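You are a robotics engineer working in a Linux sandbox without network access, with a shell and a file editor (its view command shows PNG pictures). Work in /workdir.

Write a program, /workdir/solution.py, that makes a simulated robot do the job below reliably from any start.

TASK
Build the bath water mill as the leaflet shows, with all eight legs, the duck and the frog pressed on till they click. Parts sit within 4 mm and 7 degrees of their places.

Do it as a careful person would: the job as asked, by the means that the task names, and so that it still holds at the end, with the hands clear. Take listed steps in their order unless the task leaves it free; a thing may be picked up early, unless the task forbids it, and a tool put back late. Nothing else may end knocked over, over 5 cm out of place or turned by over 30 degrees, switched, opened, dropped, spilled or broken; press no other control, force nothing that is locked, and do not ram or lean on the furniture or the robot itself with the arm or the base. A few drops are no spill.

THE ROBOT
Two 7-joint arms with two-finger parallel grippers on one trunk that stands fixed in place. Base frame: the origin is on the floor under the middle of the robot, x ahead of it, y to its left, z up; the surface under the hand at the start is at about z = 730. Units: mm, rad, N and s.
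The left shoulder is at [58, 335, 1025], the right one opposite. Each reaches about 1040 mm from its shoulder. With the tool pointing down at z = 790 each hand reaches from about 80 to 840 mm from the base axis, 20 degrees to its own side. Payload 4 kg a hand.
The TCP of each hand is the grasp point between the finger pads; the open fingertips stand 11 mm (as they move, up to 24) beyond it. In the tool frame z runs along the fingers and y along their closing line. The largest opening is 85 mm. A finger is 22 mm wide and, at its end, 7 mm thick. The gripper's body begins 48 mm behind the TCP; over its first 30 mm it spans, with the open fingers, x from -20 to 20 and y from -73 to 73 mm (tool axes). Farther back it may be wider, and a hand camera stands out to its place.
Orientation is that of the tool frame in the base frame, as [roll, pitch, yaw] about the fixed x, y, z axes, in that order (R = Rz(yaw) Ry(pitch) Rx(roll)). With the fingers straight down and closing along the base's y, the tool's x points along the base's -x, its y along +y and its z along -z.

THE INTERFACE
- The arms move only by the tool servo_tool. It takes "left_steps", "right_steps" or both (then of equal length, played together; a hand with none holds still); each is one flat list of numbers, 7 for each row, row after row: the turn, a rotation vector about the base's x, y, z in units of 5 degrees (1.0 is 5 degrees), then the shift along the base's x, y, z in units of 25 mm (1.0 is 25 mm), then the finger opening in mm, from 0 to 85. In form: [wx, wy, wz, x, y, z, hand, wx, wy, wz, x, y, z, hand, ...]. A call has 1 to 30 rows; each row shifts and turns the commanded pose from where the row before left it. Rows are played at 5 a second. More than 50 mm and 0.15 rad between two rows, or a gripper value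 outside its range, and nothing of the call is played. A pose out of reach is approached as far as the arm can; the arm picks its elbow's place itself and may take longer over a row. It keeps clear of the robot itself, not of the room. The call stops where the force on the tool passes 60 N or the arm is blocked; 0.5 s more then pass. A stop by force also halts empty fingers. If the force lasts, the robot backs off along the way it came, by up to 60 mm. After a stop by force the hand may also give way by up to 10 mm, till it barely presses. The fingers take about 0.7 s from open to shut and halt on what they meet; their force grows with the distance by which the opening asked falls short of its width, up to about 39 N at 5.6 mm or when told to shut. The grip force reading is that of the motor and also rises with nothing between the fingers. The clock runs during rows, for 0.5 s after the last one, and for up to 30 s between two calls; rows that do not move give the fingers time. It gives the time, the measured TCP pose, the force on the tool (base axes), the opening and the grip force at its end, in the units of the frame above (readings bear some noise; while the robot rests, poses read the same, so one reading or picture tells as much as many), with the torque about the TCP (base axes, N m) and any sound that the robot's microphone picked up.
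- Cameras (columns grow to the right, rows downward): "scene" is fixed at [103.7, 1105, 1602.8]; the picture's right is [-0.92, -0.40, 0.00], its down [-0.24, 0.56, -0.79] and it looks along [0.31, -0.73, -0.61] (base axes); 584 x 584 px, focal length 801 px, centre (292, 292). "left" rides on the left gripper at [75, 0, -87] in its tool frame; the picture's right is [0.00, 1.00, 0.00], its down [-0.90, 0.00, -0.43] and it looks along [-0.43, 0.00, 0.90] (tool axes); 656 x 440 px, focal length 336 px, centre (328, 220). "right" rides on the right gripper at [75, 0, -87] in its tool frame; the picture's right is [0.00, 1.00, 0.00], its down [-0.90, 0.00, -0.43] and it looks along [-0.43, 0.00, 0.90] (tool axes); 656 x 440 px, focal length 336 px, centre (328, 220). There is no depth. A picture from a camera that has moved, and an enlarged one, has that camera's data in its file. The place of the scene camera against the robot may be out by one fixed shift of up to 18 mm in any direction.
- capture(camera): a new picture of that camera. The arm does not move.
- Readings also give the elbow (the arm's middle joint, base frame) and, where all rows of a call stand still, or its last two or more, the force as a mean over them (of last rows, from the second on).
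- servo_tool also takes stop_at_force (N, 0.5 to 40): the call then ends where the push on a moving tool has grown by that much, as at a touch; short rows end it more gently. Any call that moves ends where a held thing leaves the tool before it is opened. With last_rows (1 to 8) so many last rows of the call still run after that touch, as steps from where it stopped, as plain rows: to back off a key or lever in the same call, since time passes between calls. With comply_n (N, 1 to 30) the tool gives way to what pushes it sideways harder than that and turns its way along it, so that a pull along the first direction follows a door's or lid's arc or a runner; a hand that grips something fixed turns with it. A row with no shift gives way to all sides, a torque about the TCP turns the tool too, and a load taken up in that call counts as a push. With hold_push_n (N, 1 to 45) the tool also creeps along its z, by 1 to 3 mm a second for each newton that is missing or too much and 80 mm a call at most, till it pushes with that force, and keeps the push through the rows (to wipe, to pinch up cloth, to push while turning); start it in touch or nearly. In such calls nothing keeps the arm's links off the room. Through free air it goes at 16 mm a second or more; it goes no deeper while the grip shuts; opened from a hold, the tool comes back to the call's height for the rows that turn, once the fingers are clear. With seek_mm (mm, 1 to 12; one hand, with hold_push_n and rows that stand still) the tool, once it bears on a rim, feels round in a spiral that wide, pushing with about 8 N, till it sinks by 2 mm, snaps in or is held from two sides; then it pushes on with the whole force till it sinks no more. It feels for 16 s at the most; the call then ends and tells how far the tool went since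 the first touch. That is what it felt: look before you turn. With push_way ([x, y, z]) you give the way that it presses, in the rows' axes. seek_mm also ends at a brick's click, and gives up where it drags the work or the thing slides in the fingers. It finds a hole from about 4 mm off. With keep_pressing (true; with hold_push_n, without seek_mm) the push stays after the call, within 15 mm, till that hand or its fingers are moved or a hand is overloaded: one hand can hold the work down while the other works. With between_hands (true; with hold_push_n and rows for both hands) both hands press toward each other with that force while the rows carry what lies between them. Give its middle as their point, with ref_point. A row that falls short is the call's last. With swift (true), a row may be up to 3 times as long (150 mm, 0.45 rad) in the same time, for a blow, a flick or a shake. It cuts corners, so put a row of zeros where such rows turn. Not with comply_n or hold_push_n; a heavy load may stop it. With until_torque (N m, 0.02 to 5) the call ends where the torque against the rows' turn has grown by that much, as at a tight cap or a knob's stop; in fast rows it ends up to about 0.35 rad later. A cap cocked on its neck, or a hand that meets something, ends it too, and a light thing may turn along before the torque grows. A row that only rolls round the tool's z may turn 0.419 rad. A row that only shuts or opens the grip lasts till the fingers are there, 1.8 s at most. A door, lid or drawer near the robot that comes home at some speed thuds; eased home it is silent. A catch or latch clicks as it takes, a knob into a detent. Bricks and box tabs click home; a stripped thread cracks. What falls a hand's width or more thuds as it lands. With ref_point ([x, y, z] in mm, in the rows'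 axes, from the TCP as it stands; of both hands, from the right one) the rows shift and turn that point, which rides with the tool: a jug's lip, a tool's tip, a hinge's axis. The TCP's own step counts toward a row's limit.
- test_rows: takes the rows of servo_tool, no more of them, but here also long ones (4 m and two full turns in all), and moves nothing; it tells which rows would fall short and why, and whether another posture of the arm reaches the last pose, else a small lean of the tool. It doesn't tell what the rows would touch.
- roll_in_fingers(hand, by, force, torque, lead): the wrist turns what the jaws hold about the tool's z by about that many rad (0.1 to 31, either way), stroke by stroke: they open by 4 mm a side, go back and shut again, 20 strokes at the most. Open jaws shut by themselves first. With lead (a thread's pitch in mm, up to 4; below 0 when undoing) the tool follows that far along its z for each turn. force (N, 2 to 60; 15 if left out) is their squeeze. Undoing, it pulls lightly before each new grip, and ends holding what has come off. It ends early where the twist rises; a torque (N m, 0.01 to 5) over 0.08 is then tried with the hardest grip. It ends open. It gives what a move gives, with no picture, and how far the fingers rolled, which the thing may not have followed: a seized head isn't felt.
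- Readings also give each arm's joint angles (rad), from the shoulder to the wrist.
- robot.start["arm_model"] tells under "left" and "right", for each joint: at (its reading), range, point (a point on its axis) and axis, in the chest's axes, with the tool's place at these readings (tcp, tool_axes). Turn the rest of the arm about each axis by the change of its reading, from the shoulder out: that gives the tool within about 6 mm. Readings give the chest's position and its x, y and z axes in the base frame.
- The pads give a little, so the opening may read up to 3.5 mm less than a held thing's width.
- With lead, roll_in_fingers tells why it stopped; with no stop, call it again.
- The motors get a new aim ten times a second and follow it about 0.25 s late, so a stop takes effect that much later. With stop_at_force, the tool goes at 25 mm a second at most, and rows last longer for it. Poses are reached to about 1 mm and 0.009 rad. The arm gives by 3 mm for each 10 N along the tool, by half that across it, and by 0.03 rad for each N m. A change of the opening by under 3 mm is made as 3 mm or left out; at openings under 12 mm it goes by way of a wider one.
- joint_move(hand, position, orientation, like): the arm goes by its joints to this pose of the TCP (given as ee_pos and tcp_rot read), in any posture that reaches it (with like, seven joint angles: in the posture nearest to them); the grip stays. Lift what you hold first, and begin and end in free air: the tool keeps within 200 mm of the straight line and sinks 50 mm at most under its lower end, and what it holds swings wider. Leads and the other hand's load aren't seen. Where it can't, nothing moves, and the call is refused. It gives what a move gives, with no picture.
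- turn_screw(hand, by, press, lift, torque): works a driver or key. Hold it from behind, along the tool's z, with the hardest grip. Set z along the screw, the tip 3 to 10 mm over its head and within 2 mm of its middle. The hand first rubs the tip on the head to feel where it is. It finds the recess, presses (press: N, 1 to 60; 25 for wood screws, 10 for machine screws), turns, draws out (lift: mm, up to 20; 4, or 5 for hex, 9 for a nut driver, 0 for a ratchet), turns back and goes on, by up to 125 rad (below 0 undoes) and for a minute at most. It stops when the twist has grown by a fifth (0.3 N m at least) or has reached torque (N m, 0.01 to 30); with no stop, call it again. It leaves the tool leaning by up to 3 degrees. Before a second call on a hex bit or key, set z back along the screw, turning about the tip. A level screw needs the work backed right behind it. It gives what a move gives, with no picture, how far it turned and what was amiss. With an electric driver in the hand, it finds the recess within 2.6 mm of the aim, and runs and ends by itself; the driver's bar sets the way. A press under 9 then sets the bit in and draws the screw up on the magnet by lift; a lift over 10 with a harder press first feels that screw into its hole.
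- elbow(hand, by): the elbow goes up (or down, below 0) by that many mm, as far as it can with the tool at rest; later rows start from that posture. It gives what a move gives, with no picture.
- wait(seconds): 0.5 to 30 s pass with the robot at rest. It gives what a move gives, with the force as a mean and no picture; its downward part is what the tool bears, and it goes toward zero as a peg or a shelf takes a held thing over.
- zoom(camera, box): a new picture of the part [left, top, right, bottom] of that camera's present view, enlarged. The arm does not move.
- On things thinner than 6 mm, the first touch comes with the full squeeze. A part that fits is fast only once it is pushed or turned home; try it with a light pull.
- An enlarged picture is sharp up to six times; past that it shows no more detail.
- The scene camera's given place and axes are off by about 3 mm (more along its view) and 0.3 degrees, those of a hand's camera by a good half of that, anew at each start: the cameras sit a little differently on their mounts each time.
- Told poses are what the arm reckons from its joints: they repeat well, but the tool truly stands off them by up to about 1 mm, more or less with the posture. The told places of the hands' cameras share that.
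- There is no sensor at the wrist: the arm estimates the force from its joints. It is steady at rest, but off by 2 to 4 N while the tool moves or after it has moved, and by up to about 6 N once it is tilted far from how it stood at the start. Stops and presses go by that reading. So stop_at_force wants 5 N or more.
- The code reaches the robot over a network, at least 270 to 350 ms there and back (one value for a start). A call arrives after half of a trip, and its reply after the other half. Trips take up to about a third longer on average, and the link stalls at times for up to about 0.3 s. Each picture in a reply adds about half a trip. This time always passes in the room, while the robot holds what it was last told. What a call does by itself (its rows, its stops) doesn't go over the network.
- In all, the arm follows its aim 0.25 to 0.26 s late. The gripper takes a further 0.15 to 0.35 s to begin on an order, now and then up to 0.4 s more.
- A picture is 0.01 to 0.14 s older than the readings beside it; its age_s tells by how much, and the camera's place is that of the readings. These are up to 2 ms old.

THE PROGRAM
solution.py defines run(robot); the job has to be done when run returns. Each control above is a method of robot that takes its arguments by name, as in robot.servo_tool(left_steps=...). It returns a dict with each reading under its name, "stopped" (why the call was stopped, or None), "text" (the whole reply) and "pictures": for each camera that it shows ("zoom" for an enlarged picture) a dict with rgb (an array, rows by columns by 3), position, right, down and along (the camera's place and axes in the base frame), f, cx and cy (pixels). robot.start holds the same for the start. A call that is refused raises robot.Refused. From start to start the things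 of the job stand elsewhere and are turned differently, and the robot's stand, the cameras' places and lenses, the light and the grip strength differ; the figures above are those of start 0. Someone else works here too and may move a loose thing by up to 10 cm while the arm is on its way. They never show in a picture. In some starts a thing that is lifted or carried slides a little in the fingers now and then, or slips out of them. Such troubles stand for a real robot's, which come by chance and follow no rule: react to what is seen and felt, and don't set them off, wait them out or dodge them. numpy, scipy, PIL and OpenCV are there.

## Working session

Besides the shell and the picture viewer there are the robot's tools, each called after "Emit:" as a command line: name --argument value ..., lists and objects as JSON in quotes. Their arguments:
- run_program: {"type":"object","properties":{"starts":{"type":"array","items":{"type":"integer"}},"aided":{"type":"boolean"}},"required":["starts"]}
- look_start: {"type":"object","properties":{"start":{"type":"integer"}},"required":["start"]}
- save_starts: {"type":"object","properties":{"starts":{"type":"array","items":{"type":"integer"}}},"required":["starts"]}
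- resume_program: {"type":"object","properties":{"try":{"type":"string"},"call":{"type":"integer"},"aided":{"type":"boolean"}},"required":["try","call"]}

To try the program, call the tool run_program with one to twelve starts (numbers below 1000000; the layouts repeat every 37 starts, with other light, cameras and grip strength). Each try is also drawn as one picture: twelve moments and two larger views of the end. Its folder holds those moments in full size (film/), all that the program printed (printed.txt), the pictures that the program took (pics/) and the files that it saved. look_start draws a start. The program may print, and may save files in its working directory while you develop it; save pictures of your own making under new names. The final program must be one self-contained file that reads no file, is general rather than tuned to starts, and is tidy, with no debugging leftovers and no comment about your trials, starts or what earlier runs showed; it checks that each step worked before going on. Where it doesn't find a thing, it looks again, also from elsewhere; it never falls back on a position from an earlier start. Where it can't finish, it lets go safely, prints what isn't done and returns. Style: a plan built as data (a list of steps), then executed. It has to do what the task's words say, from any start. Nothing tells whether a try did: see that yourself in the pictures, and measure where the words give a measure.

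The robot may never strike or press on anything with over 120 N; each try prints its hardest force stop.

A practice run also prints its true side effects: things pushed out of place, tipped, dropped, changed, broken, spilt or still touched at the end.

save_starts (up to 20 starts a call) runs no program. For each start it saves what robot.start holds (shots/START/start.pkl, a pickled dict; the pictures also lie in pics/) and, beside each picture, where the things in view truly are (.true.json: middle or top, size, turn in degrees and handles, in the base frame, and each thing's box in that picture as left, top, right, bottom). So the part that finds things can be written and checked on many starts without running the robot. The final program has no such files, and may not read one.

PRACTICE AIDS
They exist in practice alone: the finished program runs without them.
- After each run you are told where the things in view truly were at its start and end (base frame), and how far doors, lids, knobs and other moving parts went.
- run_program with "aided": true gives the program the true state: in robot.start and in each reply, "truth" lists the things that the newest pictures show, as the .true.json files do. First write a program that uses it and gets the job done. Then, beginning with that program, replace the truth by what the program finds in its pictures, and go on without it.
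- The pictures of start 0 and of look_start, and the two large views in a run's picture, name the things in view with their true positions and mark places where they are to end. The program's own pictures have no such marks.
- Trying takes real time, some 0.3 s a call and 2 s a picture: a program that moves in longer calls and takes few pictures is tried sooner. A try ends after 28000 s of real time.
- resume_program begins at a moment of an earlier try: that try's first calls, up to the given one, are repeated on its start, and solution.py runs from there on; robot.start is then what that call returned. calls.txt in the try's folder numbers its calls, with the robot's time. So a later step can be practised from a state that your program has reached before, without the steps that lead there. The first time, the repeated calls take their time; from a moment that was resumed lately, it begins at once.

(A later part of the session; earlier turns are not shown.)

```bash
cd /workdir; cat src/44_grasps.py src/46_hand.py
```

```text
# ---------------------------------------------------------------- ways to hold the parts

Grasps = namedtuple('Grasps', 'pose width cost firm')
Handling = namedtuple('Handling', 'grasps axis rests rise flat')


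def pinches(width, close, spots, leans, depths, toward=-EZ, turns=ONCE, cost=0.0, firm=True):
    """Tool poses in a part's frame. The fingers point along toward, leant about their closing line, and their tips
    pass a spot by some depth. Later spots cost more. Only a firm grasp serves to fit the part."""
    found = []
    for (k, spot), lean, depth, y, t in itertools.product(enumerate(spots), leans, depths, (close, -close), turns):
        z = turn(close, lean) @ toward
        tool = t @ pose(spot + (depth - tip(width)) * z, np.array([np.cross(y, z), y, z]).T)
        found.append((tool, width, cost + 0.15 * k + 0.15 * (max(depths) - depth), firm))
    return found


def handling(found, axis=None, lying=(), rise=15, flat=True):
    """axis: the grasps go all round it. lying: leans about x at which the part rests, besides upright.
    rise: how far above its seat the part is still free of it. flat: the pads square it up."""
    return Handling(Grasps(*map(np.array, zip(*found))), axis, turn(EX, np.array([0, *lying])), rise, flat)


def on_axis(*heights):
    return np.outer(heights, EZ)


def duck_pinches(spin):
    """Grasps across the oval body of a duck that has toppled; oblique ones hold badly."""
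    close = turn(EZ, spin) @ EX
    width, cost = 2 * round(np.linalg.norm(close * (21.6, 16.2, 0))), 6 * np.sin(np.radians(2 * spin)) ** 4
    return pinches(width, close, on_axis(21), (50, 60, 72, 90, 125), (3.5, 7), cost=cost, firm=False)


BEAM_SPOTS = (0, -18, 18, -66, 66)
LEG_HANDLING = handling(
    pinches(21, EX, on_axis(34, 41), (0, 15, 30), (8,))
    + pinches(21, EX, on_axis(30, 38, 22, 45, 14), (35, 45, 55, 65), (1.5, 4, 7))
    + pinches(21, EX, on_axis(26, 38, 14, 47, 3), (75, 90, 110, 130, 155), (4, 7.5), firm=False)
    + pinches(61, EZ, on_axis(30.5), (0,), (6, 8.5), EY, cost=1, firm=False),
    axis=EZ, lying=[90])
WHEEL_HANDLING = handling(
    pinches(36, EY, on_axis(22), (0,), (2, 7))
    + pinches(72, EX, [16.7 * EY], (-30, -45, -60), (8,), cost=1, firm=False),
    axis=EY, rise=18)
BEAM_HANDLING = handling(
    pinches(18, EY, grid(BEAM_SPOTS, [0], [12]), (-40, -25, -12, 0, 12, 25, 40), (1, 4, 8))
    + pinches(23, EZ, grid(BEAM_SPOTS, [0], [11.5]), (-25, 0, 25), (1, 6), EY, firm=False)
    + pinches(10, EX, grid((-SPAN, SPAN), [4], [32.3]), (45, 55), (-1.5, 0), cost=1, firm=False),
    lying=[90])
DECK_HANDLING = handling(
    pinches(24, EX, on_axis(17), (0, 12, 24, 36, 48), (0, 2.5, 5, 7), turns=spins(EZ, 30)[:6]),
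    axis=EZ)
HOPPER_HANDLING = handling(
    pinches(54, EX, on_axis(45), (0, 15, 30, 45), (8, 12))
    + pinches(54, EX, on_axis(45), (60, 75, 95, 115, 135), (2, 6, 10), firm=False)
    + pinches(15, EX, on_axis(2, -1), (70, 90, 110, 125), (2, 5), cost=2, firm=False),
    axis=EZ, lying=[67], rise=19)
FROG_HANDLING = handling(
    pinches(34, EX, on_axis(21), (0, 18, 23, 30), (7,), turns=spins(EZ, 10))
    + pinches(34, EX, on_axis(21), (42, 58, 90, 125), (8,), turns=spins(EZ, 30), firm=False),
    axis=EZ, lying=[90, -90], flat=False)
DUCK_HANDLING = handling(
    pinches(32, EY, on_axis(22), (-45, -30, -15, 0, 15, 30, 45), (3, 5, 9))
    + [grasp for spin in range(0, 360, 15) for grasp in duck_pinches(spin)],
    lying=[90, -90], flat=False)
STUD_GRASPS = handling(pinches(10, EX, on_axis(3), (0,), (0,))).grasps
HANDLING = {RED_LEG: LEG_HANDLING, GREEN_LEG: LEG_HANDLING, ORANGE_WHEEL: WHEEL_HANDLING, PINK_WHEEL: WHEEL_HANDLING,
            BEAM: BEAM_HANDLING, DECK: DECK_HANDLING, HOPPER: HOPPER_HANDLING, FROG: FROG_HANDLING, DUCK: DUCK_HANDLING}


def levelling(kind, where):
    """The turn about a round part's axis that lays its x level."""
    axis = HANDLING[kind].axis
    turns = ONCE if axis is None else spins(axis, 1)
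    return turns[np.abs((where @ turns)[:, 2, 0]).argmin()]


def pinched(kind, grip, meant):
    """A part's pose in the tool frame once the fingers have centred it and squared it up as the grasp meant."""
    where = grip
    if HANDLING[kind].flat:
        axis = HANDLING[kind].axis
        side = meant[1, :3]
        if axis is not None and abs(side @ axis) < 0.5:
            along = grip[:3, :3] @ axis
            where = turned(grip, align(along, along * (1, 0, 1)), 20 * EZ)
        else:
            where = turned(grip, align(grip[:3, :3] @ side, EY), 20 * EZ)
    return shifted(where, (point(meant, kind.shape.middle) - point(where, kind.shape.middle)) * EY)


def fit_in_hand(thing, tool, grip, views, others, regripped):
    """The fit of a part that was gripped so, and whether it has slid from there between the pads.

    One view alone is easily mistaken about a long slide, so it takes a poor fit or regripped (the fingers have
    changed their opening since) to look for one.
    """
    axes = tool[:3, :3]
    if HANDLING[thing.kind].flat:
        spread, wide = (0.7, 1, 0.7, 2, 0.6, 2), (0.7, 15, 0.7, 12, 0.6, 12)
    else:
        spread, wide = (4.5, 4.5, 4.5, 1.5, 1, 1.5), (12, 45, 12, 9, 1, 9)
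    kept = fit(thing.shape, tool @ grip, views, others, spread, COARSE, axes, slack=0.2, depth=0.005)

    def slid_from(start):
        return fit(thing.shape, start, views, others, wide, (14, *COARSE), axes, slack=0.2, depth=0.005)

    best = slid_from(thing.pose)
    if regripped or kept.share < 0.3 or len(views) > 1:
        down = unit(axes[2, 1] * axes[:, 1] - EZ)
        starts = [shifted(thing.pose, mm * way) for way in (down, axes[:, 2]) for mm in (15, 30)]
        starts += [turned(thing.pose, turn(axes[:, 1], degrees), point(tool, 15 * EZ)) for degrees in (-30, 30)]
        far = max(map(slid_from, starts), key=lambda found: found.share * (found.count > 60))
        if far.count > 60 and far.share > max(0.55, best.share + 0.1, kept.share + 0.3):
            best = far
    slid = best.share > kept.share + 0.2 / len(views)
    return best if slid else kept, slid


def nearest_twin(kind, target, where):
    """The pose nearest to where in which the part would be the same as at the target."""
    twins = target @ kind.twins
    twin = twins[apart(twins, where)[1].argmin()]
    if len(twins) <= 2:
        return twin
    axis = HANDLING[kind].axis
    return pose(twin[:3, 3], align(where[:3, :3] @ axis, twin[:3, :3] @ axis) @ where[:3, :3])


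# ---------------------------------------------------------------- one hand

DOWN = np.diag([-1.0, 1, -1])
ARMS_APART, HEADROOM, HIGH, WIDE = 170, 80, 995, 85


class Mishap(Exception):
    """Something went otherwise than planned."""


class Lost(Mishap):
    """Things are not where they were."""


class Refusal(Mishap):
    """The robot would not make a move."""


class Hand:
    def __init__(self, robot, side, readings):
        self.robot, self.side, self.readings = robot, side, readings
        self.sign = 1 if side == 'left' else -1
        chest = pose(readings['chest position'], np.array(readings['chest axes']).T)
        self.chain = Chain(readings['arm_model'][side], chest)
        first = readings['pictures'][side]
        self.mount, self.gain, self.lens = camera_mount(first), wood_gain([first]), first
        self.other = None
        self.opening = WIDE  # as it was asked for
        self.held, self.grip = None, None  # the part in the fingers, and its pose in the tool frame
        self.first_grip, self.first_width = None, None  # that pose and the opening before any sliding
        self.source = None  # where the held part lay
        self.post, self.post_bones = None, None  # where the hand waits, and where its arm is then
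        self.bias = None  # how far its camera is out at the post, against that of the other hand
        self.shunned = []  # tool poses that are better not tried again

    def read(self, name):
        return np.array(self.readings[f'{self.side}_{name}'])

    @property
    def tool(self):
        return pose(self.read('ee_pos'), Rotation.from_euler('xyz', self.read('tcp_rot')).as_matrix())

    @property
    def width(self):
        return round(float(self.read('grip_width')))

    @property
    def posture(self):
        return self.read('joint angles')

    @property
    def bones(self):
        return self.chain.bones(self.tool, self.read('elbow'))

    @property
    def body(self):
        """The hand's skin, with what it holds."""
        own = hand_skin(5 * round(self.width / 5))
        if self.held is None:
            return own
        load = apply(self.grip, self.held.shape.skin)
        return Skin(np.r_[own.points, load], np.r_[own.coarseness, np.full(len(load), 3)])

    def ease(self, tools, headroom=HEADROOM):
        """How awkward each tool pose is (inf: out of reach), and the best swivel for it."""
        q, room, elbows = self.chain.postures(tools)
        higher, more_room, _ = self.chain.postures(shifted(tools, headroom * EZ))
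        room = np.minimum(room, more_room) * (np.abs(higher - q).max(-1) < 1.2) * (elbows[..., 2] > TABLE + 230)
        cost = np.where(room > 0.08, 0.12 / np.clip(room, 0.08, 0.6) - 0.2, np.inf)
        cost += 0.3 * (SWIVELS + 0.6 * self.sign) ** 2
        rows, swivel = np.arange(len(tools)), cost.argmin(1)
        cost, bones = cost[rows, swivel], self.chain.bones(tools, elbows[rows, swivel])
        cost[bones[:, 6:, 0].min(1) < 160] = np.inf
        if self.other.post is not None:
            cost[separation(bones + 50 * EZ, self.other.post_bones) < ARMS_APART + 10] = np.inf
        for tool in self.shunned:
            aside = np.linalg.norm(tools[:, :2, 3] - tool[:2, 3], axis=1)
            cost += 3 * ((aside < 20) & (apart(tools, tool)[1] < 20))
        return cost, swivel

    def call(self, control, **arguments):
        try:
            reply = getattr(self.robot, control)(**arguments)
        except self.robot.Refused as refusal:
            raise Refusal(f'{control} was refused: {refusal}') from None
        self.readings.update(reply)
        if self.held is not None:
            self.held.pose = self.tool @ self.grip
            self.held.clicked |= any('heard' in line and 'snap' in line for line in reply['text'].splitlines())
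            if self.width < 8 and not self.held.clicked:
                lost, self.held = self.held, None
                lost.pose = None
                raise Mishap(f'the {lost.kind.name} slipped out')
        return reply

    def play(self, steps, **options):
        """Plays rows of a turn (rad) and a shift (mm); tells whether all of them ran."""
        rows = np.c_[steps / np.repeat([np.radians(5), 25], 3), np.full(len(steps), self.opening)]
        calls = ({f'{self.side}_steps': rows[i:i + 30].ravel().tolist(), **options} for i in range(0, len(rows), 30))
        return not any(self.call('servo_tool', **arguments)['stopped'] for arguments in calls)

    def glide(self, goal, pace=25, guard=None):
        """Goes straight to a pose, by pace mm a row; tells whether it did so without a touch of guard N."""
        here = self.tool
        step = np.r_[log_rot(goal[:3, :3] @ here[:3, :3].T), goal[:3, 3] - here[:3, 3]]
        count = int(max(np.linalg.norm(step[:3]) / 0.08, np.linalg.norm(step[3:]) / pace)) + 1
        return self.play(np.tile(step / count, (count, 1)), **({'stop_at_force': guard} if guard else {}))

    def go(self, goal, pace=25, guard=None):
        """Glides to a pose that ought to be free."""
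        free = self.glide(goal, pace, guard)
        if free and max(apart(self.tool, goal)) > 2:
            free = self.glide(goal, pace, guard)
        if not free or max(apart(self.tool, goal)) > 5:
            self.shunned.append(goal)
            raise Mishap(f'the {self.side} hand fell short')

    def rise(self, mm, pace=15):
        self.glide(shifted(self.tool, mm * EZ), pace)

    def back_off(self, mm):
        """Rises, unless the hand is high already or the other arm is over it."""
        if self.tool[2, 3] < HIGH and separation(self.bones + mm * EZ, self.other.bones) > ARMS_APART - 20:
            self.rise(mm)

    def swing(self, path):
        """Follows a line of postures by the joints, in shorter pieces if that is refused; tells whether it did."""
        tool = self.chain.forward(path[-1])[0]
        try:
            reply = self.call('joint_move', hand=self.side, position=tool[:3, 3].tolist(), like=path[-1].tolist(),
                              orientation=Rotation.from_matrix(tool[:3, :3]).as_euler('xyz').tolist())
        except Refusal:
            return len(path) > 7 and all(map(self.swing, np.array_split(path, 2)))
        if reply['stopped']:
            raise Mishap(f'the {self.side} arm was stopped: {reply["stopped"]}')
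        return True

    def fingers(self, opening):
        if min(opening, WIDE) != self.opening:
            self.opening = float(min(opening, WIDE))
            self.play(np.zeros((1, 6)))
            self.play(np.zeros((2, 6)))

    def press(self, newtons, **options):
        self.play(np.zeros((9, 6)), hold_push_n=newtons, push_way=[0, 0, -1], **options)

    def ease_off(self, unloaded):
        """Rises till the tool hardly presses, given what the upward force read in free air."""
        for _ in range(3):
            push = self.read('ft_force')[2] - unloaded
            if push > 5:
                self.rise(0.35 * push, 4)

    def picture(self, at=None, radius=None):
        """A new picture, and where the hands are; with at, it is enlarged to show that radius round this point."""
        control, arguments = 'capture', {}
        if at is not None:
            local, size = point(inverse(self.tool @ self.mount), at), np.array(self.lens['rgb'].shape[1::-1])
            scale = self.lens['f'] / max(local[2], 1)
            half = size * max(radius * scale / size[1], 0.11)
            if half[1] < 0.45 * size[1]:
                middle = np.clip(local[:2] * scale + (self.lens['cx'], self.lens['cy']), half, size - half)
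                control, arguments = 'zoom', {'box': np.r_[middle - half, middle + half].tolist()}
        picture = self.call(control, camera=self.side, **arguments)['pictures']['zoom' if arguments else self.side]
        return dict(picture, hands=[([s for s, _ in gripper(hand.width)], hand.tool) for hand in (self, self.other)])

    def view(self, at=None, radius=None):
        return self.view_of(self.picture(at, radius))

    def view_of(self, picture):
        view = View(picture, camera_of(picture) @ inverse(MOUNT) @ self.mount, self.gain)
        view.hands = [s for solids, tool in picture['hands'] for s in silhouettes(solids, tool, view)]
        return view


def separation(bones, others):
    return np.linalg.norm(bones[..., None, :] - others, axis=-1).min((-1, -2))


def viewpoints(target, distances, slopes, headings=np.arange(0, 360, 30), twists=np.arange(0, 360, 45)):
    """Tool poses whose camera looks at the target from these slopes off the vertical; at twist 0 it is underneath."""
    distance, slope, azimuth, twist = grid(distances, slopes, headings, twists).T
    rot = turn(EZ, azimuth) @ turn(EY, slope) @ turn(EZ, twist + 90) @ DOWN
    return pose(target - distance[:, None] * rot[:, :, 2], rot) @ inverse(MOUNT)
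```

```bash
cd /workdir; cat src/50_planner.py src/60_bench.py
```

```text
# ---------------------------------------------------------------- choosing grasps

Move = namedtuple('Move', 'cost hand thing grasp width gap rest')
Push = namedtuple('Push', 'cost hand thing start way')
RUN_UP, STROKE = 8, 60
STEEPEST, TIGHTEST, REGRASP = 68, 1.4, 3.0
PICK_GAPS, RELEASE_GAP = (10, 7, 4.5, 2.5), 4


def grasp_costs(hands, relief, poses, twins, grasps, gaps=(RELEASE_GAP,), askew=12, bystanders=None):
    """What it costs each hand to hold a part at each pose by each grasp; the best twin and finger gap for that.

    bystanders: the relief of what must not get between the fingers.
    """
    tools = poses[:, None, None] @ (twins[:, None] @ grasps.pose)
    shape, tools = tools.shape[:3], tools.reshape(-1, 4, 4)
    tilt, roll = angle(tools[:, :3, 2], -EZ), np.abs(90 - angle(tools[:, :3, 1], EZ))
    cost, gap = np.full((len(hands), len(tools)), np.inf), np.zeros(len(tools))
    some = np.flatnonzero((tilt < STEEPEST) & (roll < askew))
    for part in np.array_split(some, len(some) // 3000 + 1):
        cost[:, part] = [hand.ease(tools[part])[0] + 0.7 * (tilt[part] / 45) ** 2 + roll[part] / 20 for hand in hands]
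    widths = np.broadcast_to(grasps.width, shape).ravel()
    for width in np.unique(widths):
        some = np.flatnonzero((widths == width) & np.isfinite(cost).any(0))
        fitting = [min(g, (WIDE - width) / 2) for g in gaps]
        room = np.array([relief.clearance(tools[some], hand_skin(width, g)) for g in fitting])
        if bystanders:
            room = np.minimum(room, [bystanders.clearance(tools[some], jaws_skin(width, g)) for g in fitting])
        best = room.max(0)
        cost[:, some] += np.where(best >= TIGHTEST, 1.5 * (ROOMY / np.maximum(best, TIGHTEST) - 1), np.inf)
        gap[some] = np.array(fitting)[room.argmax(0)]
    cost = cost.reshape(-1, *shape) + grasps.cost / 2
    return cost.min(2), cost.argmin(2), gap.reshape(shape)


def free_spots(relief, table, count):
    """Flat places on the table with much room round them, well away from its edge and from each other."""
    points = grid(np.arange(280, 760, 10), np.arange(-560, 561, 10), [TABLE])
    points[:, 2] = relief.height(points)
    points = points[(beyond(table.planes, points) < -55) & (points[:, 2] < TABLE + 10)]
    room = np.full(len(points), 110.0)
    for radius in range(100, 0, -5):
        step = relief.height(points[:, None] + lathe([(radius, 0)], sides=48)) - points[:, 2:]
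        room[(step.max(1) > (1.5 if radius < 35 else 10)) | ((step.min(1) < -1.5) & (radius < 35))] = radius
    worth, chosen = np.where(room >= 35, room - 0.12 * np.linalg.norm(points[:, :2] - (480, 0), axis=1), -np.inf), []
    while len(chosen) < count and np.isfinite(worth).any():
        chosen.append(points[worth.argmax()])
        worth[np.linalg.norm(points - chosen[-1], axis=1) < 110] = -np.inf
    return chosen


def rest_poses(kind, relief, table):
    """Poses in which a part can be left at free spots."""
    poses, axis = [], HANDLING[kind].axis
    for spot, rest in itertools.product(free_spots(relief, table, 6), HANDLING[kind].rests):
        alike = len(kind.twins) > 2 and abs(rest @ axis)[2] > 0.99
        for rot in turn(EZ, np.arange(0, 1 if alike else 360, 30)) @ rest:
            poses.append(pose(spot - np.r_[(rot @ kind.shape.middle)[:2], (kind.shape.corners @ rot[2]).min()], rot))
    poses = np.reshape(poses, (-1, 4, 4))
    body = Skin(kind.shape.skin, np.full(len(kind.shape.skin), 2))
    return poses[relief.clearance(shifted(poses, 5 * EZ), body) > 4]


class Options:
    """The ways to move one loose part: straight to a seat, or to a rest from which it can get there.

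    It takes the relief of the table both with the part and without it.
    """

    def __init__(self, hands, relief, without, thing):
        self.hands, self.thing, self.kind, self.without = hands, thing, thing.kind, without
        self.grasps, self.level = HANDLING[thing.kind].grasps, levelling(thing.kind, thing.pose)
        self.picks, self.twins, self.gaps = self.costs(relief, (thing.pose @ self.level)[None], PICK_GAPS, without)

    def costs(self, relief, poses, gaps=(RELEASE_GAP,), bystanders=None):
        askew = 28 if HANDLING[self.kind].axis is None else 12
        return grasp_costs(self.hands, relief, poses, self.kind.twins, self.grasps, gaps, askew, bystanders)

    def seating(self, seat):
        return np.where(self.grasps.firm, self.costs(self.without, (seat @ self.level)[None])[0], np.inf)

    def best(self, onward, rests=(None,)):
        """The cheapest move, given what it costs to go on with each hand, destination and grasp; or None."""
        total = self.picks + onward
        if not np.isfinite(total).any():
            return None
        hand, place, grasp = np.unravel_index(total.argmin(), total.shape)
        twin = self.twins[hand, 0, grasp]
        tool = self.level @ self.kind.twins[twin] @ self.grasps.pose[grasp]
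        return Move(total.min(), self.hands[hand], self.thing, tool, self.grasps.width[grasp],
                    self.gaps[0, twin, grasp], rests[place])

    def direct(self, seat):
        return self.best(self.seating(seat))

    def by_rest(self, table, seat=None):
        """A move to a rest; with a seat, to one from which at most three more moves lead there."""
        if not np.isfinite(self.picks).any():
            return None
        rests = rest_poses(self.kind, self.without, table)
        holding = self.costs(self.without, rests)[0]
        togo = np.where(rests[:, 2, 2] > 0.99, 0.0, 1.0)
        if seat is not None:
            togo = (holding + self.seating(seat)).min((0, 2))
            for _ in range(2):
                onward = (holding + togo[:, None]).min(1, keepdims=True, initial=np.inf)
                togo = np.minimum(togo, (holding + onward).min((0, 2)) + 2 * REGRASP)
        return self.best(holding + togo[:, None] + REGRASP, rests @ inverse(self.level))


def best_push(hands, relief, without, table, thing):
    """The best push with the shut fingertips that brings a part into the open, or None; without lacks the part."""
    ways, middle, fingers = turn(EZ, np.arange(0, 360, 15)) @ EX, thing.middle, hand_skin(0)
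    own, strokes = apply(thing.pose, thing.shape.skin), np.linspace(0, STROKE, 6)[1:, None, None] * ways
    core = Skin(0.6 * (own - middle) + middle, np.ones(len(own)))
    around = lathe([(thing.shape.reach * k + 20, 0) for k in (0.3, 0.8, 1.3)])
    crowding = np.minimum(without.height((middle + strokes[-1])[:, None] + around) - TABLE, 50).mean(1)
    free = np.min([without.clearance(pose(by), core) for by in strokes], 0) > 0
    free &= beyond(table.planes, middle + strokes[-1]) < -70
    azimuth, tilt, spin = grid(np.arange(0, 360, 30), (0, 20, 40, 55), np.arange(0, 360, 90)).T
    rots = turn(EZ, azimuth) @ turn(EY, tilt) @ turn(EZ, spin) @ DOWN
    tools = pose(middle - tip(0) * rots[:, :, 2], rots)
    tools = shifted(tools, np.outer(own[:, 2].min() + 6 - apply(tools, fingers.points)[..., 2].min(1), EZ))
    found = []
    for k in np.flatnonzero(free):
        starts = shifted(tools, -(np.max((middle - own) @ ways[k]) + RUN_UP + 9) * ways[k])
        room = np.min([relief.clearance(starts, fingers)]
                      + [without.clearance(shifted(starts, by), fingers) for by in strokes[:, k]], 0)
        cost = np.where(room >= TIGHTEST, ROOMY / np.maximum(room, TIGHTEST), np.inf)
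        cost += crowding[k] / 3 + (tilt / 45) ** 2
        for hand in hands:
            total = cost + hand.ease(starts)[0] + hand.ease(shifted(starts, STROKE * ways[k]))[0]
            found.append(Push(total.min(), hand, thing, starts[total.argmin()], ways[k]))
    return min((push for push in found if np.isfinite(push.cost)), key=lambda push: push.cost, default=None)
# ---------------------------------------------------------------- the table as the robot knows it

CONTENTS = [LEAFLET, BASE, LEG_BOARD, WHEEL_BOARD, DECK, ORANGE_WHEEL, PINK_WHEEL, BEAM, BEAM, HOPPER, HOPPER, DUCK,
            *[RED_LEG] * 4, *[GREEN_LEG] * 4, FROG]
HOVERS = np.array([25, 50, 80, 110, 140, 180, 230])


class Bench:
    """Keeps track of all things, looks at them, and moves the hands through free air."""

    def __init__(self, robot):
        readings = dict(robot.start)
        self.hands = [Hand(robot, side, readings) for side in ('left', 'right')]
        self.hands[0].other, self.hands[1].other = self.hands[1], self.hands[0]
        self.things = [Thing(kind) for kind in CONTENTS]
        self.base, self.table, self.surveys = self.things[CONTENTS.index(BASE)], None, 0

    def known(self, *without):
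        return [t for t in self.things if t.pose is not None and t not in without]

    def loose(self):
        return [t for t in self.known() if t.kind in HANDLING and t.step is None]

    def built(self):
        return [self.base] + [t for t in self.things if t.step is not None]

    def relief(self, *without):
        return Relief(self.known(*without, *(hand.held for hand in self.hands)))

    def put_mill(self, where):
        change = where @ inverse(self.base.pose)
        for thing in self.built():
            thing.pose = change @ thing.pose
        self.base.pose = where

    # -- moving

    def hovers(self, hand, relief, tool, like):
        """Free ways out from a tool pose, up or up and back: (length, pose, the posture there nearest to like)."""
        found = [(0, tool, like)]
        for way, extra in ((EZ, 0), (unit(EZ - 1.5 * tool[:3, 2] * (1, 1, 0)), 20)):
            tools = shifted(tool, np.outer(HOVERS, way))
            postures, room, _ = hand.chain.postures(tools)
            nearest = (np.abs(postures - like).sum(-1) + 99 * (room < 0.05)).argmin(1)
            track = shifted(tool, np.outer(np.arange(0, HOVERS[-1] + 1, 5), way))
            free = np.minimum.accumulate(relief.clearance(track, hand.body))
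            found += [(mm + extra, tools[i], postures[i, k]) for i, (mm, k) in enumerate(zip(HOVERS, nearest))
                      if room[i, k] > 0.05 and np.abs(postures[i, k] - like).max() < 1.2
                      and (not extra or (way[2] < 0.98 and free[mm // 5] >= free[0]))]
        return found

    def is_free(self, hand, relief, path, spare=15):
        """Whether a line of postures keeps off the other arm and the trunk, and so many mm above all things."""
        tools, elbows, _ = hand.chain.forward(path)
        bones = hand.chain.bones(tools, elbows)
        least = min(ARMS_APART - 35 + spare, separation(hand.bones, hand.other.bones) - 5)
        return (separation(bones, hand.other.bones).min() > least and bones[:, 6:, 0].min() > 115 + spare
                and relief.clearance(shifted(tools, -spare * EZ), hand.body).min() > 4)

    def route(self, hand, relief, tool, posture, goal):
        """The lowest way up, across by the joints and down to a pose: (pose to rise to, posture to go to), or None."""
        postures, room, _ = hand.chain.postures(goal[None])
        swivel = hand.ease(goal[None], 0)[1][0]
        ends = self.hovers(hand, relief, goal, postures[0, swivel]) if room[0, swivel] > 0.05 else []
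        pairs = itertools.product(self.hovers(hand, relief, tool, posture), ends)
        for (_, above, start), (_, _, end) in sorted(pairs, key=lambda pair: pair[0][0] + pair[1][0]):
            if self.is_free(hand, relief, line(start, end)):
                return above, end
        return None

    def routes(self, hand, relief, goal):
        """One route to a pose, or else two by way of a place high up, or none."""
        direct = self.route(hand, relief, hand.tool, hand.posture, goal)
        if direct:
            return [direct]
        places = grid((480, 380), (0, -130, 130), [1060]) + goal[1, 3] * EY
        for via in [*pose(places, goal[:3, :3]), pose((430, 280 * hand.sign, 1080), DOWN)]:
            first = self.route(hand, relief, hand.tool, hand.posture, via)
            second = first and self.route(hand, relief, hand.chain.forward(first[1])[0], first[1], goal)
            if second:
                return [first, second]
        return []

    def cross(self, hand, relief, above, end):
        """Follows a route; tells whether it could."""
        if apart(hand.tool, above)[0] > 5:
            hand.glide(above)
        path = line(hand.posture, end)
        pieces = np.array_split(path[1:], int(np.abs(end - hand.posture)[:6].max() / 0.9) + 1)
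        return self.is_free(hand, relief, path, 5) and all(map(hand.swing, pieces))

    def unwind(self, hand, relief):
        """Rises a little, and brings the arm into a roomy posture for the same tool pose."""
        hand.back_off(30)
        (postures,), (room,), _ = hand.chain.postures(hand.tool[None])
        for k in np.argsort(0.05 * np.abs(postures - hand.posture).sum(1) - np.minimum(room, 0.3)):
            path = line(hand.posture, postures[k])
            if room[k] > 0 and self.is_free(hand, relief, path, 5) and hand.swing(path[-1:]):
                return

    def travel(self, hand, goal, guard=None):
        """Takes a hand to a pose, from above."""
        relief = self.relief()
        for _ in range(4):
            routes = self.routes(hand, relief, goal)
            if routes and all(self.cross(hand, relief, *route) for route in routes):
                return hand.go(goal, guard=guard)
            self.unwind(hand, relief)
        hand.shunned.append(goal)
        raise Mishap(f'no free way for the {hand.side} hand')

    def choose_posts(self):
        """Each hand's post is off to its side, from where its camera sees the mill."""
        for hand in self.hands:
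            headings = hand.sign * np.arange(85, 126, 10)
            tools = viewpoints(self.base.middle + 70 * EZ, (480, 560, 640), (52, 60), headings, twists=(0,))
            outward = hand.sign * tools[:, 1, 3]
            hand.other.post, kept = None, hand.other.post
            cost, swivel = hand.ease(tools, 0)
            hand.other.post = kept
            low = self.relief().clearance(shifted(tools, -60 * EZ), hand_skin(WIDE)) < 4
            k = np.argmin(cost + np.abs(outward - 430) / 60 + 9 * low)
            hand.post, hand.bias = tools[k], None
            hand.post_bones = hand.chain.bones(tools[k], hand.chain.postures(tools[k:k + 1])[2][0, swivel[k]])

    def park(self, hand):
        if max(apart(hand.tool, hand.post)) > 8:
            self.travel(hand, hand.post)
        if hand.held is None:
            hand.fingers(WIDE)

    # -- looking

    def overview(self):
        """Pictures from a lattice of places high over the table, a little elsewhere each time."""
        free = [hand for hand in self.hands if hand.held is None]
        dx, dy = [(0, 0), (-50, 70), (40, -60)][self.surveys % 3]
        columns = (450, 150) if len(free) == 2 else (400, 140, -80)
        places = [(x, y) for k, x in enumerate((310, 460, 610)) for y in (columns if k % 2 == 0 else columns[::-1])]
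        views = []
        for hand in self.hands:
            if self.surveys:
                self.park(hand)
            else:
                hand.go(pose((450, 450 * hand.sign, HIGH + 20), DOWN), 45)
        for hand in free:
            pictures = []
            for x, y in places:
                goal = pose((x + dx, (y + dy) * hand.sign, HIGH), DOWN)
                if self.surveys and not pictures:
                    self.travel(hand, goal)
                hand.glide(goal, 45)
                pictures.append(hand.picture())
            if self.surveys:
                self.park(hand)
            else:
                hand.gain = wood_gain(pictures)
                hand.glide(pose((450, 450 * hand.sign, HIGH + 20), DOWN), 45)
            views += map(hand.view_of, pictures)
        self.surveys += 1
        return views

    def take_stock(self, views):
        """Finds again what was known, and searches for the rest."""
        votes = Votes(views, 92 + max([t.middle[2] - TABLE for t in self.built()[1:]], default=0))
        self.table = self.table or votes.table()
        votes.keep_over(self.table)
        held = [hand.held for hand in self.hands]
        for thing in self.things:
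            if thing.step is None and thing not in held:
                self.locate(thing, views, votes)
            if thing.pose is not None:
                votes.strike_out(thing)
        for thing in self.loose():
            if thing not in held:
                thing.pose = refine(thing.kind, thing.pose, views, self.known(thing), COARSE[2:]).pose

    def locate(self, thing, views, votes):
        """Looks for a thing where it was last seen, and else all over the table."""
        kind, found = thing.kind, None
        others = self.known(thing) if thing is not self.base else self.known(*self.built())
        if thing.pose is not None:
            found = refine(kind, thing.pose, views, self.known(thing))
            if found.count < 30 or (kind not in HANDLING and thing is not self.base):
                return
        if found is None or found.share < 0.7 * kind.sure:
            again = search(kind, votes, views, others)
            if found is None or found.share < kind.sure / 2 or (again and again.share > found.share):
                found = again
        if thing is not self.base:
            thing.pose = found and found.pose
        elif found and len(self.built()) > 1:
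            self.put_mill(nearest_twin(BASE, found.pose, thing.pose))
        elif found:
            thing.pose = front_forward(found.pose, views)

    def survey(self):
        """Looks over the whole table, again from elsewhere while something is missing."""
        for _ in range(3):
            self.take_stock(self.overview())
            if self.base.pose is None:
                self.surveys = 0
                continue
            self.choose_posts()
            if all(t.pose is not None for t in self.things if t.kind in HANDLING):
                return

    def inspect(self, thing, hand=None):
        """Looks closely at a loose thing and its neighbours from two sides."""
        middle, views = thing.middle, []
        hand = hand or self.hands[int(middle[1] < 0)]
        tools = viewpoints(middle, thing.shape.reach + np.array([190, 280]), (26, 38))
        sights = (tools @ MOUNT)[:, :3, 3] - middle
        rays = middle + unit(sights)[:, None] * np.arange(20, 200, 6)[:, None]
        cost = 4 * (self.relief(thing).height(rays) > rays[..., 2]).any(1) + np.linalg.norm(sights, axis=1) / 40
        for _ in range(2):
            k = self.face(hand, tools, cost)
            views.append(hand.view(middle, thing.shape.reach + 35))
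            cost += np.interp(angle(sights, sights[k]), (0, 44, 45), (12, 3, 0))
        near = sorted((t for t in self.loose() if np.linalg.norm(t.middle - middle) < thing.shape.reach + 35),
                      key=lambda t: t is thing)
        for each in near:
            found = refine(each.kind, each.pose, views, self.known(each))
            if found.share > 0.6 * each.kind.sure and found.count > 40:
                each.pose = found.pose
            elif each is thing:
                thing.pose = None
                raise Mishap(f'the {thing.kind.name} is not where it was')

    def watch(self, hand):
        """The mill as this hand's camera and that of the other, at its post, see it; both views are brought into
        line. While the hand is empty it has the better view, and sets the other camera's bias."""
        mill, observer = self.built(), hand.other
        middle = self.base.middle + (max(t.middle[2] for t in mill) - TABLE + 25) / 2 * EZ
        views = [hand.view(), observer.view(middle, 145)]
        views[1].shift(0 if observer.bias is None else observer.bias)
        rigid = [t for t in mill if t.step is None or t.step.clicks]
        shape, others = joined([(t.shape, inverse(self.base.pose) @ t.pose) for t in rigid]), self.known(*rigid)
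        start = shifted(self.base.pose, (TABLE - self.base.pose[2, 3]) * EZ)
        found = fit(shape, start, views[1:], others, FLAT)
        if hand.held is None:
            slack, depth = (0.5, 3 if observer.bias is None else 1), 0.012
        else:
            slack, depth = (0.7, 0.4), 0.004
        found = fit(shape, found.pose, views, others, FLAT, COARSE[1:], slack=slack, depth=depth)
        if found.share < 0.45:
            raise Lost('the mill is not where it was')
        aside = found.drifts[0] * (1, 1, 0)  # the mill's height is known better than any view tells it
        views[1].shift(aside - found.drifts[1])
        for view, doubt in zip(views, found.doubts):
            view.doubt = doubt + 0.15 ** 2 * np.eye(3)
        if hand.held is None:
            observer.bias = (0 if observer.bias is None else observer.bias) + aside - found.drifts[1]
        self.put_mill(shifted(found.pose, aside))
        return views

    def face(self, hand, tools, extra=0):
        """Goes to the handiest of some viewpoints; tells which."""
        cost, swivel = hand.ease(tools, 0)
        cost += np.where(self.relief().clearance(shifted(tools, -25 * EZ), hand_skin(WIDE)) > 4, extra, np.inf)
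        postures = hand.chain.postures(tools)[0][np.arange(len(tools)), swivel]
        k = np.argmin(cost + 0.6 * np.abs(postures - hand.posture).max(1))
        self.park(hand.other)
        self.travel(hand, tools[k])
        return k

    def look_at_mill(self, hand):
        self.face(hand, viewpoints(self.base.middle + 30 * EZ, (290, 350), (15, 30)))
        return self.watch(hand)
```

```bash
cd /workdir; cat src/10_geom.py src/20_shapes.py src/33_kinds.py
```

```text
"""Builds the bath water mill.

The job is a list of steps (PLAN). Things are found by fitting the outlines of their shapes to the hand cameras'
pictures. For each step the robot picks a hand and a grasp, regrasping or making room where it must, lines the part
up with its seat by sight, lowers or presses it home, and looks whether it sits there. Units: mm, N and degrees.
"""
import contextlib
import copy
import functools
import itertools
from collections import Counter, namedtuple

import cv2
import numpy as np
from scipy import ndimage
from scipy.spatial import ConvexHull
from scipy.spatial.transform import Rotation

# ---------------------------------------------------------------- geometry

EX, EY, EZ = np.eye(3)
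TABLE = 730.0


def unit(v):
    v = np.asarray(v, float)
    return v / np.maximum(np.linalg.norm(v, axis=-1, keepdims=True), 1e-12)


def turn(axis, degrees):
    """Rotation matrices about an axis; degrees may be an array."""
    return Rotation.from_rotvec(np.radians(np.multiply.outer(degrees, unit(axis)))).as_matrix()


def log_rot(rot):
    return Rotation.from_matrix(rot).as_rotvec()


def exp_rot(vec):
    return Rotation.from_rotvec(vec).as_matrix()


def angle(a, b):
    """Angle between two directions in degrees."""
    return np.degrees(np.arccos(np.clip(np.sum(unit(a) * unit(b), -1), -1, 1)))


def align(a, b):
    """The least rotation that takes direction a to direction b."""
    return exp_rot(unit(np.cross(a, b) + 1e-12 * np.roll(a, 1)) * np.radians(angle(a, b)))


def pose(at=(0, 0, 0), rot=np.eye(3)):
    """Homogeneous transforms from positions and rotations (either may be a stack)."""
    at, rot = np.asarray(at, float), np.asarray(rot, float)
    out = np.zeros(np.broadcast_shapes(at.shape[:-1], rot.shape[:-2]) + (4, 4))
    out[..., :3, :3], out[..., :3, 3], out[..., 3, 3] = rot, at, 1
    return out


def inverse(t):
    rot = np.swapaxes(t[..., :3, :3], -1, -2)
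    return pose(-(rot @ t[..., :3, 3:])[..., 0], rot)


def apply(t, points):
    return np.asarray(points, float) @ np.swapaxes(t[..., :3, :3], -1, -2) + t[..., None, :3, 3]


def point(t, p):
    return t[..., :3, :3] @ np.asarray(p, float) + t[..., :3, 3]


def shifted(t, by):
    return pose(t[..., :3, 3] + by, t[..., :3, :3])


def turned(t, rot, about):
    return pose(rot @ (t[:3, 3] - about) + about, rot @ t[:3, :3])


def grid(*axes):
    return np.stack(np.meshgrid(*axes, indexing='ij'), -1).reshape(-1, len(axes)).astype(float)


def spins(axis, step):
    return pose(rot=turn(axis, np.arange(0, 360, step)))


def product(a, b):
    """Every transform of a times every transform of b."""
    return (a[:, None] @ b[None]).reshape(-1, 4, 4)


def apart(a, b):
    """Distance (mm) and angle (degrees) between poses."""
    cosine = (np.sum(a[..., :3, :3] * b[..., :3, :3], (-1, -2)) - 1) / 2
    return np.linalg.norm(a[..., :3, 3] - b[..., :3, 3], axis=-1), np.degrees(np.arccos(np.clip(cosine, -1, 1)))


# ---------------------------------------------------------------- shapes

OTHER, WOOD, TAN, RED, PINK, ORANGE, YELLOW, GREEN, TEAL, BLUE, WHITE, DARK, RUST = range(13)
Solid = namedtuple('Solid', 'colour corners planes')


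def lathe(profile, at=(0, 0, 0), stretch=(1, 1, 1), sides=32):
    """Corners of a convex solid of revolution about z, from (radius, height) pairs."""
    a = np.arange(sides) * 2 * np.pi / sides
    rings = [np.stack([r * np.cos(a), r * np.sin(a), np.full(sides, z)], 1) for r, z in profile]
    return np.concatenate(rings) * stretch + at


def rod(r, z0, z1, x=0, y=0, sides=32):
    return lathe([(r, z0), (r, z1)], (x, y, 0), sides=sides)


def ball(radii, at):
    a = np.radians(np.arange(-81, 82, 18))
    return lathe(zip(np.cos(a), np.sin(a)), at, radii, 16)


def stud(z, x=0, y=0):
    return lathe([(5, -1), (5, 9.4), (3.2, 11.5)], (x, y, z), sides=16)


def solid(colour, corners):
    return Solid(colour, corners, np.unique(ConvexHull(corners).equations.round(5), axis=0))


def beyond(planes, points):
    """How far points lie outside a convex solid (below 0: inside)."""
    return (points @ planes[:, :3].T + planes[:, 3]).max(-1)


def moved(part, t):
    normals = part.planes[:, :3] @ t[:3, :3].T
    return Solid(part.colour, apply(t, part.corners), np.c_[normals, part.planes[:, 3] - normals @ t[:3, 3]])


def skin(part, spacing):
    """Points all over a convex solid's surface."""
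    low, high = part.corners.min(0), part.corners.max(0)
    points = grid(*(np.linspace(a, b, int((b - a) / spacing) + 2) for a, b in zip(low, high)))
    points = points[np.abs(beyond(part.planes, points) - 0.15 * spacing) < 0.6 * spacing]
    for _ in range(3):
        gaps = points @ part.planes[:, :3].T + part.planes[:, 3]
        points = points - part.planes[gaps.argmax(1), :3] * gaps.max(1)[:, None]
    return points


class Shape:
    """Convex solids and round holes. A solid of colour -c hides things like one of c but has no outline."""

    def __init__(self, solids, holes=()):
        self.solids = [s if isinstance(s, Solid) else solid(*s) for s in solids]
        self.holes = list(holes)
        self.corners = np.concatenate([s.corners for s in self.solids])
        self.colour = self.solids[0].colour
        self.middle = (self.corners.min(0) + self.corners.max(0)) / 2
        self.reach = np.linalg.norm(self.corners - self.middle, axis=1).max()

    def beyond(self, points, where=np.eye(4)):
        return np.min([beyond(moved(s, where).planes, points) for s in self.solids], 0)

    def skin(self):
        return np.concatenate([skin(s, 6) for s in self.solids])


def joined(members):
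    """One shape from (shape, pose) pairs."""
    return Shape([moved(s, t) for shape, t in members for s in shape.solids],
                 [(c, apply(t, top), apply(t, bottom)) for shape, t in members for c, top, bottom in shape.holes])


BASE_TOP, LEG_LENGTH, BEAM_HEIGHT, AXLE_SEAT = 16.5, 49.8, 23.2, 16
DECK_THICKNESS, PEDESTAL, HOPPER_STEM = 6.8, 24.5, 15
SPAN, BEAM_GAP, NOTCH, HOPPER_HOLE, CENTRE_LINE = 95, 36, 42.5, 58, 20
CORNERS = [(x, y) for x in (-SPAN, SPAN) for y in (-BEAM_GAP, BEAM_GAP)]
FROG_STUD, LETTERING = (-50, -52), grid(np.arange(0, 81, 2), np.arange(-60, -49, 2), [BASE_TOP])


def base_shape():
    slab = np.concatenate([ball((5.6,) * 3, at) for at in grid((-114.4, 114.4), (-69.4, 69.4), (7.6, 10.8))])
    studs = [stud(BASE_TOP, x, y + CENTRE_LINE) for x, y in CORNERS] + [stud(BASE_TOP, *FROG_STUD)]
    return Shape([(TEAL, c) for c in [slab] + studs])


def leg_shape(colour):
    return Shape([(colour, rod(10.5, 0, LEG_LENGTH)), (colour, stud(LEG_LENGTH))])


def beam_shape():
    solids = [grid((-SPAN, SPAN), (-9, 9), (0, 12)), grid((6 - NOTCH, NOTCH - 6), (-9, 9), (0, 23))]
    for side in (-1, 1):
        solids += [grid((side * (NOTCH + 6), side * SPAN), (-9, 9), (0, 23)),
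                   rod(11, 0, BEAM_HEIGHT, side * SPAN), stud(BEAM_HEIGHT, side * SPAN)]
    return Shape([(YELLOW, c) for c in solids])


def wheel_shape(colour):
    solids = [(colour, rod(36, 15.4, 18)), (colour, rod(36, -18, -15.4)), (-colour, rod(35.2, -17, 17)),
              (colour, lathe([(6.5, -25.3), (8, -23.8), (8, 23.8), (6.5, 25.3)], sides=16)),
              (colour, lathe([(3.3, -50), (4, -49.3), (4, 49.3), (3.3, 50)], sides=16))]
    return Shape([(c, corners @ turn(EX, 90)) for c, corners in solids])


def deck_shape():
    holes = [(6, x, y) for x, y in CORNERS] + [(8.75, x, 0) for x in (-HOPPER_HOLE, HOPPER_HOLE)]
    return Shape([(WHITE, grid((-110, 110), (-49, 49), (0, DECK_THICKNESS))), (WHITE, rod(12, 1, PEDESTAL)),
                  (WHITE, stud(PEDESTAL))],
                 [(WHITE, *(lathe([(r, z)], (x, y, 0)) for z in (DECK_THICKNESS, 0))) for r, x, y in holes])


def hopper_shape():
    return Shape([(BLUE, lathe([(11.5, HOPPER_STEM), (27, 40), (27, 52)], sides=40)),
                  (BLUE, lathe([(6, 0), (7.5, 1.8), (7.5, HOPPER_STEM + 1)], sides=20))])


def frog_shape():
    solids = [(GREEN, lathe([(14.3, 12.35), (17.07, 18.5), (16.07, 27.55), (9.05, 35)])), (GREEN, rod(15.8, 0, 11.8))]
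    for y in (-7.03, 7.03):
        white = lathe([(3.6, 0), (3.1, 1.2), (2, 2.2)], sides=16)[:, (2, 0, 1)] + (10.05, y, 35.2)
        solids += [(GREEN, ball((5.36,) * 3, (6.05, y, 35.06))), (WHITE, white)]
    return Shape(solids)


def duck_shape():
    body = lathe([(10.6, 11.65), (15.8, 17.6), (16.25, 24.6), (8.1, 34.1)], stretch=(1.31, 1, 1), sides=16)
    return Shape([(YELLOW, body), (YELLOW, rod(14, 0, 11.2)), (YELLOW, ball((10.23,) * 3, (10.5, 0, 40.2))),
                  (YELLOW, ball((6.05, 5.2, 5.2), (-20.6, 0, 30.3))), (ORANGE, ball((6, 5, 2.8), (21, 0, 38.5)))])


def leg_board_shape():
    pegs = [rod(4.6, 7, 14, x, y, 12) for x in (-84, -28, 28, 84) for y in (-99, -44)]
    return Shape([(TAN, grid((-123, 123), (-128, 128), (0, 8)))] + [(-TAN, c) for c in pegs])


def wheel_board_shape():
    rests = [rod(13, 7, 26, x, -120, 16) for x in (-92, -2)]
    rests += [grid((x - 3, x + 3), (-15, 45), (7, 16)) for x in (-110, -64, 0, 44)]
    return Shape([(TAN, grid((-134.5, 134.5), (-160, 160), (0, 8)))] + [(-TAN, c) for c in rests])


def leaflet_shape():
    sheet = [(x + d, y, z) for x, z in ((0, 1), (163, 261)) for y in (-196, 196) for d in (0, 3)]
    behind = [(x, side * y, z) for x, y, z in ((4, 195, 1), (167, 195, 261), (400, 380, 0)) for side in (-1, 1)]
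    return Shape([(WHITE, np.array(sheet, float)), (-DARK, np.array(behind, float))])


def tip(opening):
    """How far the fingertips stand beyond the TCP."""
    return np.sqrt(57.15 ** 2 - (opening / 2 - 5) ** 2) - 32.1


def pad_corners(y, z):
    arc = np.radians(np.arange(0, 91, 22.5))
    profile = [(6.1 + 4.8 * np.cos(a), 4.8 * np.sin(a) - 4.8) for a in arc] + [(10.9, -37.5)]
    return np.array([(side * x, b, z + c) for side in (-1, 1) for x, c in profile for b in y])


@functools.lru_cache(None)
def gripper(width, gap=0):
    """The hand in the tool frame as (solid, coarseness), with each finger gap mm off a thing of that width."""
    y, z = width / 2 + gap, tip(width)
    link = [(y + 4, z - 37.5), (y + 31, z - 39), (y + 31, z - 50), (68, -72), (68, -88), (10, -88), (10, -60)]
    finger = [(pad_corners((y, y + 7), z), 1), (grid((-7.5, 7.5), (y + 7, y + 13.5), (z - 39, z - 6.5)), 1),
              (np.array([(x, b, c) for x in (-19.5, 19.5) for b, c in link]), 2)]
    body = [(np.r_[grid((-20, 20), (-20, 20), [-48]), grid((-20, 20), (-42, 42), [-75])], 2),
            (lathe([(22, -78), (37.5, -90), (42, -140)], sides=12), 3), (grid((-54, -30), (-16, 16), (-127, -83)), 3),
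            (np.r_[grid((69, 93), (-13, 13), (-111, -85)), grid((45, 80), (-13, 13), [-135])], 3),
            (grid((30, 80), (-45, 45), (-165, -135)), 4), (lathe([(48, -135), (55, -250), (68, -340)], sides=12), 6)]
    fingers = [(corners * (1, side, 1), k) for corners, k in finger for side in (-1, 1)]
    return [(solid(DARK, corners), k) for corners, k in fingers + body]


# ---------------------------------------------------------------- kinds of things

ONCE, HALF_TURNS, ROUND = pose()[None], spins(EZ, 180), spins(EZ, 15)


class Kind:
    """What is known about a kind of thing."""

    def __init__(self, name, shape, twins=ONCE, lookalikes=(), tumbled=0.0, boxy=False, headings=(0, 360), sure=0.8):
        self.name, self.shape = name, shape
        self.twins = twins  # turns that leave it the same
        self.lookalikes = lookalikes  # turns and slides that leave its outline much the same
        self.tumbled = tumbled  # how likely it is not to stand upright; 0: it lies flat on the table
        self.boxy = boxy  # it comes to rest on a flat side
        self.headings = headings  # between which it is turned on the table
        self.sure = sure  # the share of its outline that leaves no doubt

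    def alike(self, a, b, mm, degrees):
        far = np.linalg.norm(point(a, self.shape.middle) - point(b, self.shape.middle))
        return far < mm and apart(a @ self.twins, b)[1].min() < degrees


class Thing:
    def __init__(self, kind, where=None):
        self.kind, self.shape, self.pose = kind, kind.shape, where
        self.step = None  # the step of the plan that has put it on the mill
        self.clicked = False

    @property
    def middle(self):
        return point(self.pose, self.shape.middle)


def slides(axis, *distances):
    return [pose(side * mm * axis) for mm in distances for side in (-1, 1)]


def rolls(middle, *degrees):
    return [turned(pose(), turn(EX, each), middle * EZ) for each in degrees]


def leg_kind(name, colour):
    return Kind(name, leg_shape(colour), ROUND, rolls(LEG_LENGTH / 2, 180) + slides(EZ, 15), 0.9)


def wheel_kind(name, colour):
    return Kind(name, wheel_shape(colour), product(HALF_TURNS, spins(EY, 15)), tumbled=0.3)


LEAFLET = Kind('leaflet', leaflet_shape(), headings=(-30, 30), sure=0.6)
LEG_BOARD = Kind('leg board', leg_board_shape(), headings=(-125, -55), sure=0.5)
WHEEL_BOARD = Kind('wheel board', wheel_board_shape(), headings=(-125, -55), sure=0.5)
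BASE = Kind('base', base_shape(), HALF_TURNS)
RED_LEG, GREEN_LEG = leg_kind('red leg', RED), leg_kind('green leg', GREEN)
BEAM = Kind('beam', beam_shape(), HALF_TURNS, slides(EX, 20, 40, 60, 80) + rolls(12, 0, 90, -90), 0.3, boxy=True)
ORANGE_WHEEL, PINK_WHEEL = wheel_kind('orange wheel', ORANGE), wheel_kind('pink wheel', PINK)
DECK = Kind('deck', deck_shape(), HALF_TURNS, [pose()] + slides(EX, 20, 40, 60) + slides(EY, 20), 0.1, True, sure=0.7)
HOPPER = Kind('hopper', hopper_shape(), ROUND, rolls(46, 180), 0.7)
FROG = Kind('frog', frog_shape(), lookalikes=spins(EZ, 40)[1:], tumbled=0.7, sure=0.75)
DUCK = Kind('duck', duck_shape(), tumbled=0.8)
```

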